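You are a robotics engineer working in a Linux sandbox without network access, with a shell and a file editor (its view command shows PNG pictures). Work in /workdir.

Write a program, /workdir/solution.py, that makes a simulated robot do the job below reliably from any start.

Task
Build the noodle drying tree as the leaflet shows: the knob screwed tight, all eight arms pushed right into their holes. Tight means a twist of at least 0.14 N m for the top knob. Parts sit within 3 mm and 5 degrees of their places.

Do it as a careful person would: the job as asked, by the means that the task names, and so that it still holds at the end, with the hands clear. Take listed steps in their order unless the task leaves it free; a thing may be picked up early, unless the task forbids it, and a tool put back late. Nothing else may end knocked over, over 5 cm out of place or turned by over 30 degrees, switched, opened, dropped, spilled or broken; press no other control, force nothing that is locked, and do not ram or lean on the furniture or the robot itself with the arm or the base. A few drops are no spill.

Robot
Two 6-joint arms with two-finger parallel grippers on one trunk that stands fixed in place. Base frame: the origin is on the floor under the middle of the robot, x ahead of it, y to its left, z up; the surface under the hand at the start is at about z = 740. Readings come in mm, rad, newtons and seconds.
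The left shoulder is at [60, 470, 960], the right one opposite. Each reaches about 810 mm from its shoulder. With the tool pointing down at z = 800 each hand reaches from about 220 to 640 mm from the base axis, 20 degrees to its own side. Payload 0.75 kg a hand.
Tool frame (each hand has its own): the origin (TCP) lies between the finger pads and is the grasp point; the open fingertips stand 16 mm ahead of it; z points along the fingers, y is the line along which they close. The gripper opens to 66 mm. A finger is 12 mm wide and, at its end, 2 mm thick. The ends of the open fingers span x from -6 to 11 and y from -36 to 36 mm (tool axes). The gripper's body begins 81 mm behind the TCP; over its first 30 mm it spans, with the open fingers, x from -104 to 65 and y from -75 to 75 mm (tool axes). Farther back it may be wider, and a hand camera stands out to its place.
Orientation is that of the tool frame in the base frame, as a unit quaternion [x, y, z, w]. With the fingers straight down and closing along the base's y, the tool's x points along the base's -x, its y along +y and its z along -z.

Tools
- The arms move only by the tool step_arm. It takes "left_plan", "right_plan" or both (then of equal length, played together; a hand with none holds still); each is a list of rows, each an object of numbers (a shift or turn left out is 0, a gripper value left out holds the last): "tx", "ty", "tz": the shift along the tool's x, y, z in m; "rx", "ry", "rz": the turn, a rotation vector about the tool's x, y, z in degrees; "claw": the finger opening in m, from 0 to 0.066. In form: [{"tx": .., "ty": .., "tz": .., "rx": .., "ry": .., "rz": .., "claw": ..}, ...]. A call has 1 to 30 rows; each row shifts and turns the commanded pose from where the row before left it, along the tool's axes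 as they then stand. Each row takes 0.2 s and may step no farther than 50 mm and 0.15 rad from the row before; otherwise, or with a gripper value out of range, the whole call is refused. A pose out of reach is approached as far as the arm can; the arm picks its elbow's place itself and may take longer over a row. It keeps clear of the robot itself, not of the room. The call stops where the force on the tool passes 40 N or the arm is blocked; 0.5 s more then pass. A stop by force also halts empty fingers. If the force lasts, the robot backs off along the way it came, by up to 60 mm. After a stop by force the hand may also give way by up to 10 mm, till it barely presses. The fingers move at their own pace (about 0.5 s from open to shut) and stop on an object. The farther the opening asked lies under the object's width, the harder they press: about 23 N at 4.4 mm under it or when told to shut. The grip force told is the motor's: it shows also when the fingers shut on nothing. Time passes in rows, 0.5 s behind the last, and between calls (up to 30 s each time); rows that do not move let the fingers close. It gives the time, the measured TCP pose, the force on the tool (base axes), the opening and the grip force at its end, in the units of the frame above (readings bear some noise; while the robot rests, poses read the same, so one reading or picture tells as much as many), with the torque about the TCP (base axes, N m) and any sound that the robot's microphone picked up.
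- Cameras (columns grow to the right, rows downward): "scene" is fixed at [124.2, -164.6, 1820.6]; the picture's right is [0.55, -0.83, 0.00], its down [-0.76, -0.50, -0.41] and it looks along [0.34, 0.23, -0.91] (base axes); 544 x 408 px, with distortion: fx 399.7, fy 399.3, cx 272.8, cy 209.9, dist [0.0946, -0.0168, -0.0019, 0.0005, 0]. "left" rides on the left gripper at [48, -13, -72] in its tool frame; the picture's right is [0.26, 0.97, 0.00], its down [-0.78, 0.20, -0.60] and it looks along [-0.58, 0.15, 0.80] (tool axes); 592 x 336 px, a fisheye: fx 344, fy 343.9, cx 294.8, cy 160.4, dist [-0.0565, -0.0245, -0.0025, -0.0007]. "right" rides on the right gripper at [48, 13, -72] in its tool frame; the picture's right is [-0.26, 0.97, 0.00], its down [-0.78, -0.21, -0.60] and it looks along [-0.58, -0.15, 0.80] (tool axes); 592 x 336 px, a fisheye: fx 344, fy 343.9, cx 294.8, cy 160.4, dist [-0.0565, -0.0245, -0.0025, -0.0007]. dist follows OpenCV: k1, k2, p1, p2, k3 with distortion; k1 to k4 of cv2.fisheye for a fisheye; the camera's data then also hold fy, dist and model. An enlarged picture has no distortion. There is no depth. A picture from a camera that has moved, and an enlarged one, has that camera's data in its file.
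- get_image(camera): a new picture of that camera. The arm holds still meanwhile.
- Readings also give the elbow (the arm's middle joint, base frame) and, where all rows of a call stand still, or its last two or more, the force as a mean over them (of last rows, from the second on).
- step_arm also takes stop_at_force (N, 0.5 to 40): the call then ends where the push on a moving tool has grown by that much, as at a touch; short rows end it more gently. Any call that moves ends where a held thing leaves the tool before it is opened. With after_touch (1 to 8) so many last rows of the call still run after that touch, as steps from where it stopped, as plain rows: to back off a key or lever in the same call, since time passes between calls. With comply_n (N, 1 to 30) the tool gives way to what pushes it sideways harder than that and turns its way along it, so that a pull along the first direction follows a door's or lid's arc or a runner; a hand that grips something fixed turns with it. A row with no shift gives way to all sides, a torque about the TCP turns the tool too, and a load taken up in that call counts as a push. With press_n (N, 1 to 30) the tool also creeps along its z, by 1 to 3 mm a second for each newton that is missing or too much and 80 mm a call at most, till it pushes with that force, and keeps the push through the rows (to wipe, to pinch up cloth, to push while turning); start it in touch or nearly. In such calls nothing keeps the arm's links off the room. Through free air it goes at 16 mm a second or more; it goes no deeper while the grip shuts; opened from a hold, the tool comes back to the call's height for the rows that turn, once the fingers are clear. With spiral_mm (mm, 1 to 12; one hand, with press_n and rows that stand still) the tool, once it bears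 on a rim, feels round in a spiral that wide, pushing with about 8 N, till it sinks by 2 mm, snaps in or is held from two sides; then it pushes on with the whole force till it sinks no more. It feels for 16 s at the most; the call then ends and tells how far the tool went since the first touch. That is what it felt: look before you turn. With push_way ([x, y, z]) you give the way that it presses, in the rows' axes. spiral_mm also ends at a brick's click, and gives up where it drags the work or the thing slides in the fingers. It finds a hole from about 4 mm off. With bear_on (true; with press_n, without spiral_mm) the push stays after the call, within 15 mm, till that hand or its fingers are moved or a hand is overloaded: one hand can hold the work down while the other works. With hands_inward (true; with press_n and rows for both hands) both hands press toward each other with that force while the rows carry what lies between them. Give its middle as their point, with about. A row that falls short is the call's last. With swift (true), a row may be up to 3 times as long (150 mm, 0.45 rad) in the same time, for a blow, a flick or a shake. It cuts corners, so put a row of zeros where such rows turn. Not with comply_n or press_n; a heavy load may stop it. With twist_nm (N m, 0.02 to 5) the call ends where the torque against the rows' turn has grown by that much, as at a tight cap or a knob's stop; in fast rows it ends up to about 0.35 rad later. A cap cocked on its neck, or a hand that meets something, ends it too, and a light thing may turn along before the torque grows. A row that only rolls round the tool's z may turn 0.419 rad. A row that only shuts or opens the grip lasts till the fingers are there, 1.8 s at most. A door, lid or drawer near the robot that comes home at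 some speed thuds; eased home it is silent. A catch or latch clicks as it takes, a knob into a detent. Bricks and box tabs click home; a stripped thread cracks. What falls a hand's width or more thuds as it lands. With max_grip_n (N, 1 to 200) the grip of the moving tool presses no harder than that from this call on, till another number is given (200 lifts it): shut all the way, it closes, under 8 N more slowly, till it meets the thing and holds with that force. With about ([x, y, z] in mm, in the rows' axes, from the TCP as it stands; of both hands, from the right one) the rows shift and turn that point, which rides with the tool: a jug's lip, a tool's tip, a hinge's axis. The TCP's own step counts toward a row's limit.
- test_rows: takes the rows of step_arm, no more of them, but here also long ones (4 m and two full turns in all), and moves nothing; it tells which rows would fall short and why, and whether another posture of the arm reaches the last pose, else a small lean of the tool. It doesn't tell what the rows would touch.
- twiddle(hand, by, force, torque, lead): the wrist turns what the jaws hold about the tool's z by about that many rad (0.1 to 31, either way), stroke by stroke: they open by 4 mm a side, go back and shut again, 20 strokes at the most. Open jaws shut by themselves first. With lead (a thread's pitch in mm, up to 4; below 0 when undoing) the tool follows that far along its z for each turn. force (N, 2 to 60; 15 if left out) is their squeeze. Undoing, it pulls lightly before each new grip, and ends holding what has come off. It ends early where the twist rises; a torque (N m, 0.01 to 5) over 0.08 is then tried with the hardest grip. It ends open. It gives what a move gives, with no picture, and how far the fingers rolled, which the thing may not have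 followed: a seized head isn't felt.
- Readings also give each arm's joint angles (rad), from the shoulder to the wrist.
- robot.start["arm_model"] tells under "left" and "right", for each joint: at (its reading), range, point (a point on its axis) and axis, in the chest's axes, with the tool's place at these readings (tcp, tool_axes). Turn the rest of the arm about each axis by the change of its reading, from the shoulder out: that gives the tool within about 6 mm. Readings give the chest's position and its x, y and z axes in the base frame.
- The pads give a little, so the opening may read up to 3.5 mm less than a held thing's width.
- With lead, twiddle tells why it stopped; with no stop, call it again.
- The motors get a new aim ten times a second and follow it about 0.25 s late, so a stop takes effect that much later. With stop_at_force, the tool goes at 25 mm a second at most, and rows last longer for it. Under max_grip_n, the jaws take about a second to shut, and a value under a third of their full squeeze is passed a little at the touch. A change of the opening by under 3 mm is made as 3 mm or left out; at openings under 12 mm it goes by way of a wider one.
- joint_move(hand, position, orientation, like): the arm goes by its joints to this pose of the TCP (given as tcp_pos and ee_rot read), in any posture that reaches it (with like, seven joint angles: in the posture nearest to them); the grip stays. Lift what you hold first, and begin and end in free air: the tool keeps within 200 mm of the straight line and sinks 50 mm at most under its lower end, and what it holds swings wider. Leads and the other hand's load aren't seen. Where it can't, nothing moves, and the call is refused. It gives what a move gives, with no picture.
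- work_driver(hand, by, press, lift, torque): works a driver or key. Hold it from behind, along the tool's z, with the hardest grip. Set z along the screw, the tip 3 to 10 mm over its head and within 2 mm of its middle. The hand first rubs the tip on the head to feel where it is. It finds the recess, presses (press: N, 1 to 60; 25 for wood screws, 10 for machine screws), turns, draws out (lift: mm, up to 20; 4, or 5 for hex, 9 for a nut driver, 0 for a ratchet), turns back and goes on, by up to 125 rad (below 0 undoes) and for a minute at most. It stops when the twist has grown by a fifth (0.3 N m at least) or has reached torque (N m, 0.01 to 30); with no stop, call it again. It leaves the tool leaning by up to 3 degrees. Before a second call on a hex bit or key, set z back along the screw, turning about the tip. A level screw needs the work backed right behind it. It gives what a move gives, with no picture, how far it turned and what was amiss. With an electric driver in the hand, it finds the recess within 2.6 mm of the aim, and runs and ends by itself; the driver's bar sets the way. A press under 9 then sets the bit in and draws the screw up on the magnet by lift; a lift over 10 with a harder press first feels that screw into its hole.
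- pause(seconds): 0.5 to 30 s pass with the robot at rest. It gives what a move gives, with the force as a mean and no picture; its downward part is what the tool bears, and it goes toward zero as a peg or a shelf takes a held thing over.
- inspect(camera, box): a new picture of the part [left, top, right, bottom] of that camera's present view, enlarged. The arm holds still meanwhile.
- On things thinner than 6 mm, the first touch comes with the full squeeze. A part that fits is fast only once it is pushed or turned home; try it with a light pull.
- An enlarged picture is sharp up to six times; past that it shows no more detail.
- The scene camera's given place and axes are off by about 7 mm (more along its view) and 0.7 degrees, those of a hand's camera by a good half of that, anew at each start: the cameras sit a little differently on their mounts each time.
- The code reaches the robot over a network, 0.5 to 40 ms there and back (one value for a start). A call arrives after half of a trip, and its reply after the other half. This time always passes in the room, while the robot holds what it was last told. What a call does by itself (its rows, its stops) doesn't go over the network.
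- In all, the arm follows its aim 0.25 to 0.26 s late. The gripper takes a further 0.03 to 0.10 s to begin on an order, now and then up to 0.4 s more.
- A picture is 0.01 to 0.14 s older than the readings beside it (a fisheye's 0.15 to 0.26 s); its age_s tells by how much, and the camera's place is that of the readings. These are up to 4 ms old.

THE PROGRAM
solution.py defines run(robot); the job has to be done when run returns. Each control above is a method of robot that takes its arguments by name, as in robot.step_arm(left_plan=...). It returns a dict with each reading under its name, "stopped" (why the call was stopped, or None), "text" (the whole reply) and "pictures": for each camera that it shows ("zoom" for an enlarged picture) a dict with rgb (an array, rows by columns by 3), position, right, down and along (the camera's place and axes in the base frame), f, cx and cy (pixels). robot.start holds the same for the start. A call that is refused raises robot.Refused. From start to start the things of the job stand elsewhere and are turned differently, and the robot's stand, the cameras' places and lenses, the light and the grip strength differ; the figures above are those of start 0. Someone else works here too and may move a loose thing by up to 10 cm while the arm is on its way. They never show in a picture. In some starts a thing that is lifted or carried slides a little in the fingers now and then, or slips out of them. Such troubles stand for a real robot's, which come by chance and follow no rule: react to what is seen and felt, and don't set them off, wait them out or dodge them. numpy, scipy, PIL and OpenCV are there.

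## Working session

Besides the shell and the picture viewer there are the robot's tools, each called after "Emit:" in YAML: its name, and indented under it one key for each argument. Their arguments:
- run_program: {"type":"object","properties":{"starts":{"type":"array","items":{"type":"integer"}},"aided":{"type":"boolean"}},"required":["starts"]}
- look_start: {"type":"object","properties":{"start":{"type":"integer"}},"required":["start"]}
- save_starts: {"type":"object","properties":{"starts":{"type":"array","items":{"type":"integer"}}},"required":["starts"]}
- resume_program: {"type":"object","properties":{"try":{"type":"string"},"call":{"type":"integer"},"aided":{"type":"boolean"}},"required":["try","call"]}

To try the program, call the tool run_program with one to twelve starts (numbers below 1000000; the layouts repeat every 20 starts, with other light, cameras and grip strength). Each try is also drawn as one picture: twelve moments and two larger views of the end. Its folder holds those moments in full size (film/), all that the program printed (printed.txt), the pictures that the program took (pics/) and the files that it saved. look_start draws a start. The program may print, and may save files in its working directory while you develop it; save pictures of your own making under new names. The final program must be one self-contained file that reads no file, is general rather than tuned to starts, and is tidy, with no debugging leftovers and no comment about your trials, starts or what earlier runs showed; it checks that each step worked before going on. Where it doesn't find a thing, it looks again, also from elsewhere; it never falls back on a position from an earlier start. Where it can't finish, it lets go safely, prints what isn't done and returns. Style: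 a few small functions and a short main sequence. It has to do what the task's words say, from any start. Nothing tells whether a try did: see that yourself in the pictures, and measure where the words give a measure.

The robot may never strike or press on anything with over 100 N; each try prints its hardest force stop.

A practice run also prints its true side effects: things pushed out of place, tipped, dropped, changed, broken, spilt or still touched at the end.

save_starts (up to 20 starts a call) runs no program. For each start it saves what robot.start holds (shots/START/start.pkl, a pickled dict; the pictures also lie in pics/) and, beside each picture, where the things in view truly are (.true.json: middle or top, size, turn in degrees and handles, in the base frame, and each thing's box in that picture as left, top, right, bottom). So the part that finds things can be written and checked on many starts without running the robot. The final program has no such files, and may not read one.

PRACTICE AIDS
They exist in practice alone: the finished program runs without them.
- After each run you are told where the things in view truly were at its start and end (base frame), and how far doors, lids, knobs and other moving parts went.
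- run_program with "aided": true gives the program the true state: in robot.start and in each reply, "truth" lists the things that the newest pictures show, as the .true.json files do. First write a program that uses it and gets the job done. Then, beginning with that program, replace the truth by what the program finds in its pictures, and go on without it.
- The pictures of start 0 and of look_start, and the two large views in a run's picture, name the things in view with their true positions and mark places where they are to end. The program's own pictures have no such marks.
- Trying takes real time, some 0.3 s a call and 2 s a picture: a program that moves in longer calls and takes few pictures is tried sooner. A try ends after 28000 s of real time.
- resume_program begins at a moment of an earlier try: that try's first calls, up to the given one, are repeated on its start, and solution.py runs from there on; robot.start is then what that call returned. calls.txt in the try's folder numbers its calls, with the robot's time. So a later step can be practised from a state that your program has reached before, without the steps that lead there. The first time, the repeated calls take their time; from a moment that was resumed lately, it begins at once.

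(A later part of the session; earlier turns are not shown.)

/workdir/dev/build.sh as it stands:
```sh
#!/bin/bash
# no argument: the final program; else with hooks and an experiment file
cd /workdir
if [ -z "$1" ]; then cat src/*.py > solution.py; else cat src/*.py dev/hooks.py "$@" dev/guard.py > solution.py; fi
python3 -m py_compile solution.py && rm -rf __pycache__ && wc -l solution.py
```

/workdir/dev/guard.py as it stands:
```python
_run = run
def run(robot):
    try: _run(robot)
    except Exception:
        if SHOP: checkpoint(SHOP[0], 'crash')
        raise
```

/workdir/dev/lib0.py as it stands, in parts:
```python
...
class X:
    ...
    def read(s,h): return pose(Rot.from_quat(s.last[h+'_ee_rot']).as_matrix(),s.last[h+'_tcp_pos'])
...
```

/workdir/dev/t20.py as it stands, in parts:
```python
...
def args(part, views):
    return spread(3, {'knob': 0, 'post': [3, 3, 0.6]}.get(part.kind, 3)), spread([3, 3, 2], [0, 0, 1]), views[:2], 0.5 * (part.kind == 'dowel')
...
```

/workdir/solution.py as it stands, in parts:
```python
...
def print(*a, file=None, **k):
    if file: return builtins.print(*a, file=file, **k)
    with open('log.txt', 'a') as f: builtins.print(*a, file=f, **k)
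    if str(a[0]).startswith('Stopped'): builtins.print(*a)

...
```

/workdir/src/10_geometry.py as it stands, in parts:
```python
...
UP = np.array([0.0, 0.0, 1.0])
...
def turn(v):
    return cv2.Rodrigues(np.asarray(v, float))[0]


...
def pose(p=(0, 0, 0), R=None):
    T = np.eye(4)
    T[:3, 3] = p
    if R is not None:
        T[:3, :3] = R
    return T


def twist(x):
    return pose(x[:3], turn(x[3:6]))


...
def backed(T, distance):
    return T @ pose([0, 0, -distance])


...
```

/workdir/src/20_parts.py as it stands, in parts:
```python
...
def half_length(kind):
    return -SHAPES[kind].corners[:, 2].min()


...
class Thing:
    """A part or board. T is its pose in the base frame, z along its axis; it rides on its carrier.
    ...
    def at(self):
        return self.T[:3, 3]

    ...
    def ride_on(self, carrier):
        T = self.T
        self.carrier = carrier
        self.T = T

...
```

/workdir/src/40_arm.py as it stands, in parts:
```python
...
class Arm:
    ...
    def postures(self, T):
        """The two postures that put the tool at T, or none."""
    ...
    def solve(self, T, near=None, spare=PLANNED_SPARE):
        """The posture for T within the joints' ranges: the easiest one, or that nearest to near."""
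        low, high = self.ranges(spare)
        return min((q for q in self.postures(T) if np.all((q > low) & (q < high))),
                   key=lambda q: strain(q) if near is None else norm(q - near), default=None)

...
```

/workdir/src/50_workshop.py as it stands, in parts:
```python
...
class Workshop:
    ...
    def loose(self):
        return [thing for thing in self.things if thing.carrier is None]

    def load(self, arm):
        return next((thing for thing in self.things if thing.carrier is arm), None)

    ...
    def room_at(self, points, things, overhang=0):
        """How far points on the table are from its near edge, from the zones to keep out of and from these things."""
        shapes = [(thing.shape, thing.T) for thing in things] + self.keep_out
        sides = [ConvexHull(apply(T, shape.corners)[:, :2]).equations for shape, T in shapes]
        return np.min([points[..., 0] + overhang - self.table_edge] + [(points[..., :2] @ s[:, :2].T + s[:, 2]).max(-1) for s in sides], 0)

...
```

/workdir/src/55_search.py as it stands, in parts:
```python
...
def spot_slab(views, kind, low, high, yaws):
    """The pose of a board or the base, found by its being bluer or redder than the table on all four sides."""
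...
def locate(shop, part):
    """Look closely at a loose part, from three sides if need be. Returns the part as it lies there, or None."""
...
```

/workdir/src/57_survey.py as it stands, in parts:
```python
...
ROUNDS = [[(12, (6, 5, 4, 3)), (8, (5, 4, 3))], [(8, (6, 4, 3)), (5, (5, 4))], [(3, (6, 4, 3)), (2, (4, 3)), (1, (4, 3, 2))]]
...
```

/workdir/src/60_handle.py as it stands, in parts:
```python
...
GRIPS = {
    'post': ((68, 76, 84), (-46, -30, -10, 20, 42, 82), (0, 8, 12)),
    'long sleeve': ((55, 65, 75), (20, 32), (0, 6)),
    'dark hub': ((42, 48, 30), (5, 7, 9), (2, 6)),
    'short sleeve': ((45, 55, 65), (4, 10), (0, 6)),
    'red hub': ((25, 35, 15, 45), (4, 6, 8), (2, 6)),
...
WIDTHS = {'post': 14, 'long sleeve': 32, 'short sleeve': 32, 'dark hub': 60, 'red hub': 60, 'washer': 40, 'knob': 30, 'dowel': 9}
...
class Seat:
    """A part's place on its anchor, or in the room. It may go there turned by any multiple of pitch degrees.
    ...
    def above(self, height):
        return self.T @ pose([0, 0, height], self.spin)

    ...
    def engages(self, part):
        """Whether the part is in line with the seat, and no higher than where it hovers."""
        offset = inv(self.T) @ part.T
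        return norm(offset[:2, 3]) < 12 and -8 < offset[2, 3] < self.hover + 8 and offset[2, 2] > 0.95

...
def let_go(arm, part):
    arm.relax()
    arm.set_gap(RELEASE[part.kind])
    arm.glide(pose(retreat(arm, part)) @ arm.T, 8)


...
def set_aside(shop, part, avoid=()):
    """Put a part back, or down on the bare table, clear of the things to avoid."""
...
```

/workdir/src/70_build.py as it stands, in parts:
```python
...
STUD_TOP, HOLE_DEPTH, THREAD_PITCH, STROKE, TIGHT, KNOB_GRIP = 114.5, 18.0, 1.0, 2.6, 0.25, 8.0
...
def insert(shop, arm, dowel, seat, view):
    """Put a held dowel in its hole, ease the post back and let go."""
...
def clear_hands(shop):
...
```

```bash
cd /workdir; cat > /tmp/e6.py <<'EOF'
import sys; sys.path.insert(0,'dev'); from sub import sub
sub('60', '''    def postures(self, arm, grip):
''', '''    def postures(self, arm, grip, spare=PLANNED_SPARE):
''')
sub('60', '''            high = arm.solve(self.above(self.hover + 4) @ grip)
            low = None if high is None else arm.solve(self.above(0) @ grip)
''', '''            high = arm.solve(self.above(self.hover + 4) @ grip, spare=spare)
            low = None if high is None else arm.solve(self.above(0) @ grip, spare=spare)
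''')
sub('60', '''    options, seating = [], {}
''', '''    options, seating, spare = [], {}, PLANNED_SPARE if seat.engages(part) else AMPLE_SPARE
''')
sub('60', '''seat.postures(arm, grip)] + [np.inf])''', '''seat.postures(arm, grip, spare)] + [np.inf])''')
sub('40', '''# How far the joints stay from their stops: in plans, and in the moves that are then made.
PLANNED_SPARE, LEAST_SPARE = 0.06, 0.015
''', '''# How far the joints stay from their stops: in plans for a part not yet held, in other plans, and in the moves that are then made.
AMPLE_SPARE, PLANNED_SPARE, LEAST_SPARE = 0.09, 0.06, 0.015
''')
EOF
python3 /tmp/e6.py; STOP=1 timeout 575 python3 dev/dry.py > /tmp/dry_all.txt 2>&1; cut -c1-260 /tmp/dry_all.txt
```

```text
0: cpu 49 moves 405 looks 181 swings 185 lpo llo lda lsh lre lwa lkn rdo rdo ldo rdo rdo rdo ldo rdo rdo ldo (35/0/0.4) rdo (45/-30/0.5) last: ['done last check of the arms']
   spot [563.44  56.13 756.  ] -> [403.44  76.13 756.  ] L 523 R 645 []
1: cpu 51 moves 417 looks 186 swings 188 lpo lkn llo lda lsh lre lwa lkn rdo ldo rdo rdo ldo rdo rdo rdo ldo rdo (45/-15/0.5) rdo (35/-0/0.3) last: ['done last check of the arms']
   spot [557.14 122.33 756.  ] -> [377.14 122.33 756.  ] L 471 R 672 ['knob']
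2: cpu 47 moves 397 looks 184 swings 182 lpo llo lda lsh lre lwa lkn rkn rdo rdo ldo rdo rdo rdo rdo rdo (35/0/0.3) rdo (35/-15/0.4) last: ['done last check of the arms']
   spot [470.8  -38.22 756.  ] -> [340.8  -48.22 756.  ] L 589 R 507 []
3: cpu 50 moves 387 looks 179 swings 176 lpo llo lda lsh lre lwa lkn rdo ldo rdo rdo rdo ldo rdo rdo (35/-0/0.3) rdo (35/-30/0.4) last: ['done last check of the arms']
   spot [438.43  76.74 756.  ] -> [338.43  66.74 756.  ] L 490 R 605 []
4: cpu 45 moves 395 looks 180 swings 180 lpo llo lda lsh lre lwa lkn ldo rdo rdo ldo rdo rdo rdo ldo rdo (45/-45/0.5) rdo (35/-0/0.3) last: ['done last check of the arms']
   spot [479.26  84.26 756.  ] -> [339.26  64.26 756.  ] L 493 R 603 []
5: cpu 47 moves 401 looks 184 swings 186 lpo llo lda lsh lre lwa lkn rkn rdo rdo ldo rdo rdo rdo rdo rdo (35/0/0.4) rdo (45/-30/0.5) last: ['done last check of the arms']
   spot [491.14 -71.6  756.  ] -> [381.14 -71.6  756.  ] L 630 R 512 []
6: cpu 46 moves 394 looks 180 swings 178 lpo llo lda lsh lre lwa lkn ldo rdo rdo ldo rdo rdo rdo ldo rdo (45/-15/0.5) rdo (35/-0/0.3) last: ['done last check of the arms']
   spot [509.52  65.15 756.  ] -> [379.52  95.15 756.  ] L 493 R 649 []
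7: cpu 47 moves 411 looks 185 swings 194 lpo llo lda lsh lre lwa lkn rkn rdo rdo ldo rdo rdo rdo rdo rdo ldo (35/0/0.3) rdo (35/-0/0.3) last: ['done last check of the arms']
   spot [579.28  -8.18 756.  ] -> [359.28 -48.18 756.  ] L 598 R 517 []
8: cpu 50 moves 393 looks 184 swings 178 lpo llo lda lsh lre lwa lkn rkn rdo rdo rdo rdo rdo ldo rdo rdo (35/-0/0.4) rdo (45/-15/0.4) last: ['done last check of the arms']
   spot [495.88 -92.81 756.  ] -> [365.88 -82.81 756.  ] L 632 R 493 []
9: cpu 50 moves 391 looks 180 swings 176 lpo llo lda lsh lre lwa lkn rdo rdo rdo ldo rdo rdo rdo ldo rdo (35/-0/0.3) rdo (35/-0/0.3) last: ['done last check of the arms']
   spot [479.88  17.34 756.  ] -> [329.88  17.34 756.  ] L 527 R 557 []
10: cpu 48 moves 392 looks 180 swings 178 lpo llo lda lsh lre lwa lkn rdo ldo rdo rdo rdo rdo rdo ldo rdo (35/-0/0.3) rdo (35/-0/0.3) last: ['done last check of the arms']
   spot [450.67  21.41 756.  ] -> [350.67  71.41 756.  ] L 493 R 615 []
11: cpu 55 moves 397 looks 180 swings 182 lpo llo lda lsh lre lwa lkn rdo rdo rdo ldo rdo rdo rdo ldo rdo (35/-15/0.3) rdo (35/-0/0.3) last: ['done last check of the arms']
   spot [458.12   2.26 756.  ] -> [338.12  32.26 756.  ] L 519 R 574 []
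12: cpu 47 moves 394 looks 180 swings 179 lpo llo lda lsh lre lwa lkn rdo rdo rdo ldo rdo rdo rdo ldo rdo (35/-15/0.3) rdo (35/-0/0.3) last: ['done last check of the arms']
   spot [589.7   33.78 756.  ] -> [369.7   53.78 756.  ] L 519 R 608 []
13: cpu 46 moves 392 looks 180 swings 176 lpo llo lda lsh lre lwa lkn rdo rdo rdo ldo rdo rdo rdo ldo rdo (35/-15/0.3) rdo (35/-0/0.3) last: ['done last check of the arms']
   spot [499.75  35.97 756.  ] -> [359.75  35.97 756.  ] L 527 R 588 []
14: cpu 46 moves 404 looks 181 swings 184 lpo llo lda lsh lre lwa lkn rdo rdo ldo rdo rdo rdo ldo rdo rdo ldo (35/0/0.4) rdo (35/-0/0.3) last: ['done last check of the arms']
   spot [508.58  19.88 756.  ] -> [378.58  59.88 756.  ] L 519 R 618 []
15: cpu 48 moves 394 looks 180 swings 179 lpo llo lda lsh lre lwa lkn rdo rdo ldo rdo rdo rdo rdo rdo ldo (35/0/0.3) rdo (35/-0/0.3) last: ['done last check of the arms']
   spot [426.07  32.97 756.  ] -> [336.07  42.97 756.  ] L 509 R 583 []
16: cpu 50 moves 417 looks 186 swings 190 lpo lkn llo lda lsh lre lwa lkn rdo rdo ldo rdo rdo rdo ldo rdo rdo ldo (35/0/0.4) rdo (35/-0/0.3) last: ['done last check of the arms']
   spot [501.14  38.31 756.  ] -> [391.14  58.31 756.  ] L 528 R 624 ['knob']
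17: cpu 46 moves 395 looks 180 swings 180 lpo llo lda lsh lre lwa lkn rdo rdo rdo ldo rdo rdo rdo ldo rdo (45/-15/0.4) rdo (35/-0/0.3) last: ['done last check of the arms']
   spot [517.66  74.33 756.  ] -> [407.66  74.33 756.  ] L 527 R 646 []
18: cpu 46 moves 396 looks 180 swings 181 lpo llo lda lsh lre lwa lkn rdo rdo ldo rdo rdo rdo rdo rdo ldo (35/0/0.3) rdo (35/-0/0.3) last: ['done last check of the arms']
   spot [480.71  32.21 756.  ] -> [370.71  52.21 756.  ] L 521 R 608 []
19: cpu 51 moves 401 looks 184 swings 186 lpo llo lda lsh lre lwa lkn rkn rdo rdo ldo rdo rdo rdo rdo rdo (35/0/0.3) rdo (35/-15/0.4) last: ['done last check of the arms']
   spot [441.31 -40.31 756.  ] -> [341.31 -50.31 756.  ] L 591 R 505 []
```

```bash
cd /workdir; dev/build.sh; cat > /tmp/unused.py <<'EOF'
import ast,re,collections
s=open('/workdir/solution.py').read(); t=ast.parse(s)
names=collections.Counter()
for n in ast.walk(t):
    if isinstance(n,ast.Name) and isinstance(n.ctx,ast.Load): names[n.id]+=1
    if isinstance(n,ast.Attribute) and isinstance(n.ctx,ast.Load): names[n.attr]+=1
for n in ast.walk(t):
    if isinstance(n,(ast.FunctionDef,ast.ClassDef)) and not names[n.name] and not n.name.startswith('__'): print('def',n.name)
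    if isinstance(n,ast.Name) and isinstance(n.ctx,ast.Store) and not names[n.id] and n.id!='_': print('var',n.id,n.lineno)
    if isinstance(n,ast.Attribute) and isinstance(n.ctx,ast.Store) and not names[n.attr]: print('attr',n.attr,n.lineno)
    if isinstance(n,(ast.Import,ast.ImportFrom)):
        for a in n.names:
            if not names[a.asname or a.name]: print('import',a.name)
    if isinstance(n,ast.FunctionDef):
        used={m.id for m in ast.walk(n) if isinstance(m,ast.Name) and isinstance(m.ctx,ast.Load)}
        for a in n.args.args:
            if a.arg not in used and a.arg!='self': print('arg',n.name,a.arg)
        for m in ast.walk(n):
            if isinstance(m,ast.Name) and isinstance(m.ctx,ast.Store) and m.id not in used and m.id!='_': print('local',n.name,m.id)
print(max(len(l) for l in s.splitlines()), sum(len(l)>130 for l in s.splitlines()))
print([ (n.name,n.end_lineno-n.lineno) for n in ast.walk(t) if isinstance(n,ast.FunctionDef) and n.end_lineno-n.lineno>26])
EOF
python3 /tmp/unused.py; grep -n "print\|open(" solution.py; grep -n "#" solution.py | cut -c1-170; awk 'length>135' solution.py
```

```text
2128 solution.py
def twist
def run
143 14
[('fit', 37), ('calibrate', 28), ('plan_grasp', 36), ('refine', 31), ('watch', 33)]
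2086:            print(f'Trying again: {trouble}.')
2127:        print(f'Stopped: {reason}. Not done: {", ".join(to_do)}.')
35:# ---------------------------------------------------------------- poses
126:# ---------------------------------------------------------------- shapes
248:# ---------------------------------------------------------------- the parts and the hand
280:# The post's two cradles and the dowels' two rails stand on their boards.
359:# ---------------------------------------------------------------- pictures
363:# Bevels and glare shift whole edges, so an outline is placed no better than this, however many points it has.
365:# The share of an outline that has to find an edge, where a thing is expected.
550:# ---------------------------------------------------------------- the arms
554:# How far a joint's command has to lead it against friction, for a falling and a rising angle.
560:# How far the joints stay from their stops: in plans for a part not yet held, in other plans, and in the moves that are then made.
765:# ---------------------------------------------------------------- the workshop
769:# Shifts of the tool: up, toward the shoulder, back along the fingers and to the side.
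1010:# ---------------------------------------------------------------- looking for things
1233:# ---------------------------------------------------------------- the survey
1235:# The left arm's views for the calibration; the right arm's are their mirror images. Per view: the point
1236:# looked at, the azimuth from the shoulder's bearing, the dip, the distance and the roll (mm and degrees).
1239:# Rounds of the calibration, from coarse to fine: how far the pictures are shrunk, and the reaches in pixels.
1311:# ---------------------------------------------------------------- taking and carrying
1313:# Per part, in the order of preference: the hand's leans from the part's axis in degrees (below zero with the
1314:# camera toward the part's top), the heights on that axis to grip at, and how far toward the fingertips it lies.
1614:# ---------------------------------------------------------------- seating a part
1616:# For each part of the stack: the heights on the post of its middle and of where it enters, and its pitch.
1620:# How far each part can shift and turn on what carries it, from the base outward.
1624:# How far out of its seat a part may measure; a dowel's rounded end makes it look longer.
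1626:# How a dowel droops in its hole, how far a push may tip the post, and how far a hub turns on it.
2005:# ---------------------------------------------------------------- the job
        return np.min([points[..., 0] + overhang - self.table_edge] + [(points[..., :2] @ s[:, :2].T + s[:, 2]).max(-1) for s in sides], 0)
        for aside, steeper, farther, roll in itertools.product(range(-75, 76, 15), (0, -10, -22, -35, 12, 25), (0, 50, 110), (0, 30, -30)):
        parts = sorted((part for part in shop.loose() if part.kind == kind), key=lambda part: (part.attempts // 2, not part.sure, -part.at[1]))
            ('parts board', left, -50, 650, slant), ('dowel board', right, -600, 100, slant), ('base', left + right, -300, 300, square))]
PASSING_GRIPS = dict(GRIPS, knob=((48, 35, 60, 135), (0, 2), (8, 11)), dowel=((55, -55, 62, -62, 70, -70, 85, -85), (28, 20), (7, 11, 13.5)))
    lying = [Seat(kind, None, pose(point + (WIDTHS[kind] / 2 + drop) * UP), 0, 25, 45, lying=True) for drop in (0, 8, 16) for point in best]
    seats = [Seat('dowel', shop[hub], backed(hole, HOLE_DEPTH - half_length('dowel')), HOLE_DEPTH, HOLE_DEPTH + 18, 15) for hole in holes]
    cost += 3 * (max(335, shop.table_edge + 75) - near).clip(0) + 30 - shop.room_at(rim + shifts[:, None], parts, 99).min(1).clip(0, 30)
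```

```bash
cd /workdir; cat > /tmp/e7.py <<'EOF'
import sys; sys.path.insert(0,'dev'); from sub import sub
sub('10', '''def twist(x):
    return pose(x[:3], turn(x[3:6]))


''', '')
sub('50', '''        return np.min([points[..., 0] + overhang - self.table_edge] + [(points[..., :2] @ s[:, :2].T + s[:, 2]).max(-1) for s in sides], 0)
''', '''        gaps = [(points[..., :2] @ s[:, :2].T + s[:, 2]).max(-1) for s in sides]
        return np.min([points[..., 0] + overhang - self.table_edge] + gaps, 0)
''')
sub('50', '''        for aside, steeper, farther, roll in itertools.product(range(-75, 76, 15), (0, -10, -22, -35, 12, 25), (0, 50, 110), (0, 30, -30)):
''', '''        for aside, steeper, farther, roll in OTHER_OUTLOOKS:
''')
sub('50', '''(200, 150, 0, 130), (200, 150, 0, -130)])
''', '''(200, 150, 0, 130), (200, 150, 0, -130)])
# How a camera may depart from the view that is asked for: aside, steeper, farther and rolled (degrees and mm).
OTHER_OUTLOOKS = list(itertools.product(range(-75, 76, 15), (0, -10, -22, -35, 12, 25), (0, 50, 110), (0, 30, -30)))
''')
sub('55', '''        parts = sorted((part for part in shop.loose() if part.kind == kind), key=lambda part: (part.attempts // 2, not part.sure, -part.at[1]))
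        return locate(shop, parts[0]) if parts else None
''', '''        parts = [part for part in shop.loose() if part.kind == kind]
        return locate(shop, min(parts, key=lambda part: (part.attempts // 2, not part.sure, -part.at[1]))) if parts else None
''')
sub('57', '''    for stages in ROUNDS:
        shop.things = [Thing(kind, spot_slab(views, kind, (200, y0), (800, y1), yaws)) for kind, views, y0, y1, yaws in (
            ('parts board', left, -50, 650, slant), ('dowel board', right, -600, 100, slant), ('base', left + right, -300, 300, square))]
''', '''    searches = (('parts board', left, -50, 650, slant), ('dowel board', right, -600, 100, slant),
                ('base', left + right, -300, 300, square))
    for stages in ROUNDS:
        shop.things = [Thing(kind, spot_slab(views, kind, (200, y0), (800, y1), yaws)) for kind, views, y0, y1, yaws in searches]
''')
sub('60', '''PASSING_GRIPS = dict(GRIPS, knob=((48, 35, 60, 135), (0, 2), (8, 11)), dowel=''', '''PASSING_GRIPS = dict(GRIPS, knob=((48, 35, 60, 135), (0, 2), (8, 11)),
                     dowel=''')
sub('60', '''    lying = [Seat(kind, None, pose(point + (WIDTHS[kind] / 2 + drop) * UP), 0, 25, 45, lying=True) for drop in (0, 8, 16) for point in best]
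''', '''    lying = [Seat(kind, None, pose(point + (WIDTHS[kind] / 2 + drop) * UP), 0, 25, 45, lying=True)
             for drop in (0, 8, 16) for point in best]
''')
sub('70', '''    seats = [Seat('dowel', shop[hub], backed(hole, HOLE_DEPTH - half_length('dowel')), HOLE_DEPTH, HOLE_DEPTH + 18, 15) for hole in holes]
''', '''    places = [backed(hole, HOLE_DEPTH - half_length('dowel')) for hole in holes]
    seats = [Seat('dowel', shop[hub], place, HOLE_DEPTH, HOLE_DEPTH + 18, 15) for place in places]
''')
sub('70', '''    cost += 3 * (max(335, shop.table_edge + 75) - near).clip(0) + 30 - shop.room_at(rim + shifts[:, None], parts, 99).min(1).clip(0, 30)
''', '''    cost += 3 * (max(335, shop.table_edge + 75) - near).clip(0)
    cost -= shop.room_at(rim + shifts[:, None], parts, 99).min(1).clip(0, 30)
''')
sub('70', '''def clear_hands(shop):
    for arm in shop.left, shop.right:
        with suppress(Trouble):
            if part := shop.load(arm):
                set_aside(shop, part)
''', '''def clear_hands(shop):
    """Leave what a hand still holds in its seat, or else on the table, and park the arms."""
    for arm in shop.left, shop.right:
        part = shop.load(arm)
        with suppress(Trouble):
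            if part and part.entered:
                part.ride_on(None)
                let_go(arm, part)
            elif part:
                set_aside(shop, part)
''')
sub('40', '''# How far the joints stay from their stops: in plans for a part not yet held, in other plans, and in the moves that are then made.
''', '''# How far the joints stay from their stops: in plans for a part not yet held, in other plans, and in the moves themselves.
''')
EOF
python3 /tmp/e7.py; dev/build.sh; python3 /tmp/unused.py; STOP=1 python3 dev/dry.py 0 16 2 9 | cut -c1-220; cp -r src bak/src14
```

```text
2137 solution.py
def run
135 6
[('fit', 37), ('calibrate', 28), ('plan_grasp', 36), ('refine', 31), ('watch', 33)]
0: cpu 53 moves 405 looks 181 swings 185 lpo llo lda lsh lre lwa lkn rdo rdo ldo rdo rdo rdo ldo rdo rdo ldo (35/0/0.4) rdo (45/-30/0.5) last: ['done last check of the arms']
   spot [563.44  56.13 756.  ] -> [403.44  76.13 756.  ] L 523 R 645 []
16: cpu 56 moves 417 looks 186 swings 190 lpo lkn llo lda lsh lre lwa lkn rdo rdo ldo rdo rdo rdo ldo rdo rdo ldo (35/0/0.4) rdo (35/-0/0.3) last: ['done last check of the arms']
   spot [501.14  38.31 756.  ] -> [391.14  58.31 756.  ] L 528 R 624 ['knob']
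2: cpu 50 moves 397 looks 184 swings 182 lpo llo lda lsh lre lwa lkn rkn rdo rdo ldo rdo rdo rdo rdo rdo (35/0/0.3) rdo (35/-15/0.4) last: ['done last check of the arms']
   spot [470.8  -38.22 756.  ] -> [340.8  -48.22 756.  ] L 589 R 507 []
9: cpu 53 moves 391 looks 180 swings 176 lpo llo lda lsh lre lwa lkn rdo rdo rdo ldo rdo rdo rdo ldo rdo (35/-0/0.3) rdo (35/-0/0.3) last: ['done last check of the arms']
   spot [479.88  17.34 756.  ] -> [329.88  17.34 756.  ] L 527 R 557 []
```

```bash
cd /workdir; REPAIR=1 STOP=1 python3 dev/dry.py 3 12 | cut -c1-300
dev/build.sh; grep -c "dump\|pickle\|checkpoint" solution.py
```

```text
3: cpu 73 moves 530 looks 251 swings 243 lpo llo lda lsh lre lwa lkn rdo ldo rdo rdo rdo ldo rdo rdo (35/-0/0.3) rdo (35/-30/0.4) (35/0/0.3) (35/0/0.3) (35/0/0.3) (35/-0/0.3) (35/0/0.3) (35/-0/0.3) (35/0/0.3) (35/-0/0.3) last: ['done last check of the arms']
   spot [438.43  76.74 756.  ] -> [338.43  66.74 756.  ] L 490 R 605 []
12: cpu 69 moves 538 looks 252 swings 247 lpo llo lda lsh lre lwa lkn rdo rdo rdo ldo rdo rdo rdo ldo rdo (35/-15/0.3) rdo (35/-0/0.3) (35/15/0.4) (35/-0/0.3) (35/0/0.3) (35/-0/0.4) (35/0/0.4) (35/0/0.3) (35/-0/0.3) (35/-0/0.3) last: ['done last check of the arms']
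   spot [589.7   33.78 756.  ] -> [369.7   53.78 756.  ] L 519 R 608 []
   1x !clear left 0.0 in ['push_home', 'insert', 'turn_to_stop', 'glide']
   1x !clear left 0.0 in ['push_home', 'insert', 'let_go', 'glide']
2137 solution.py
0
```

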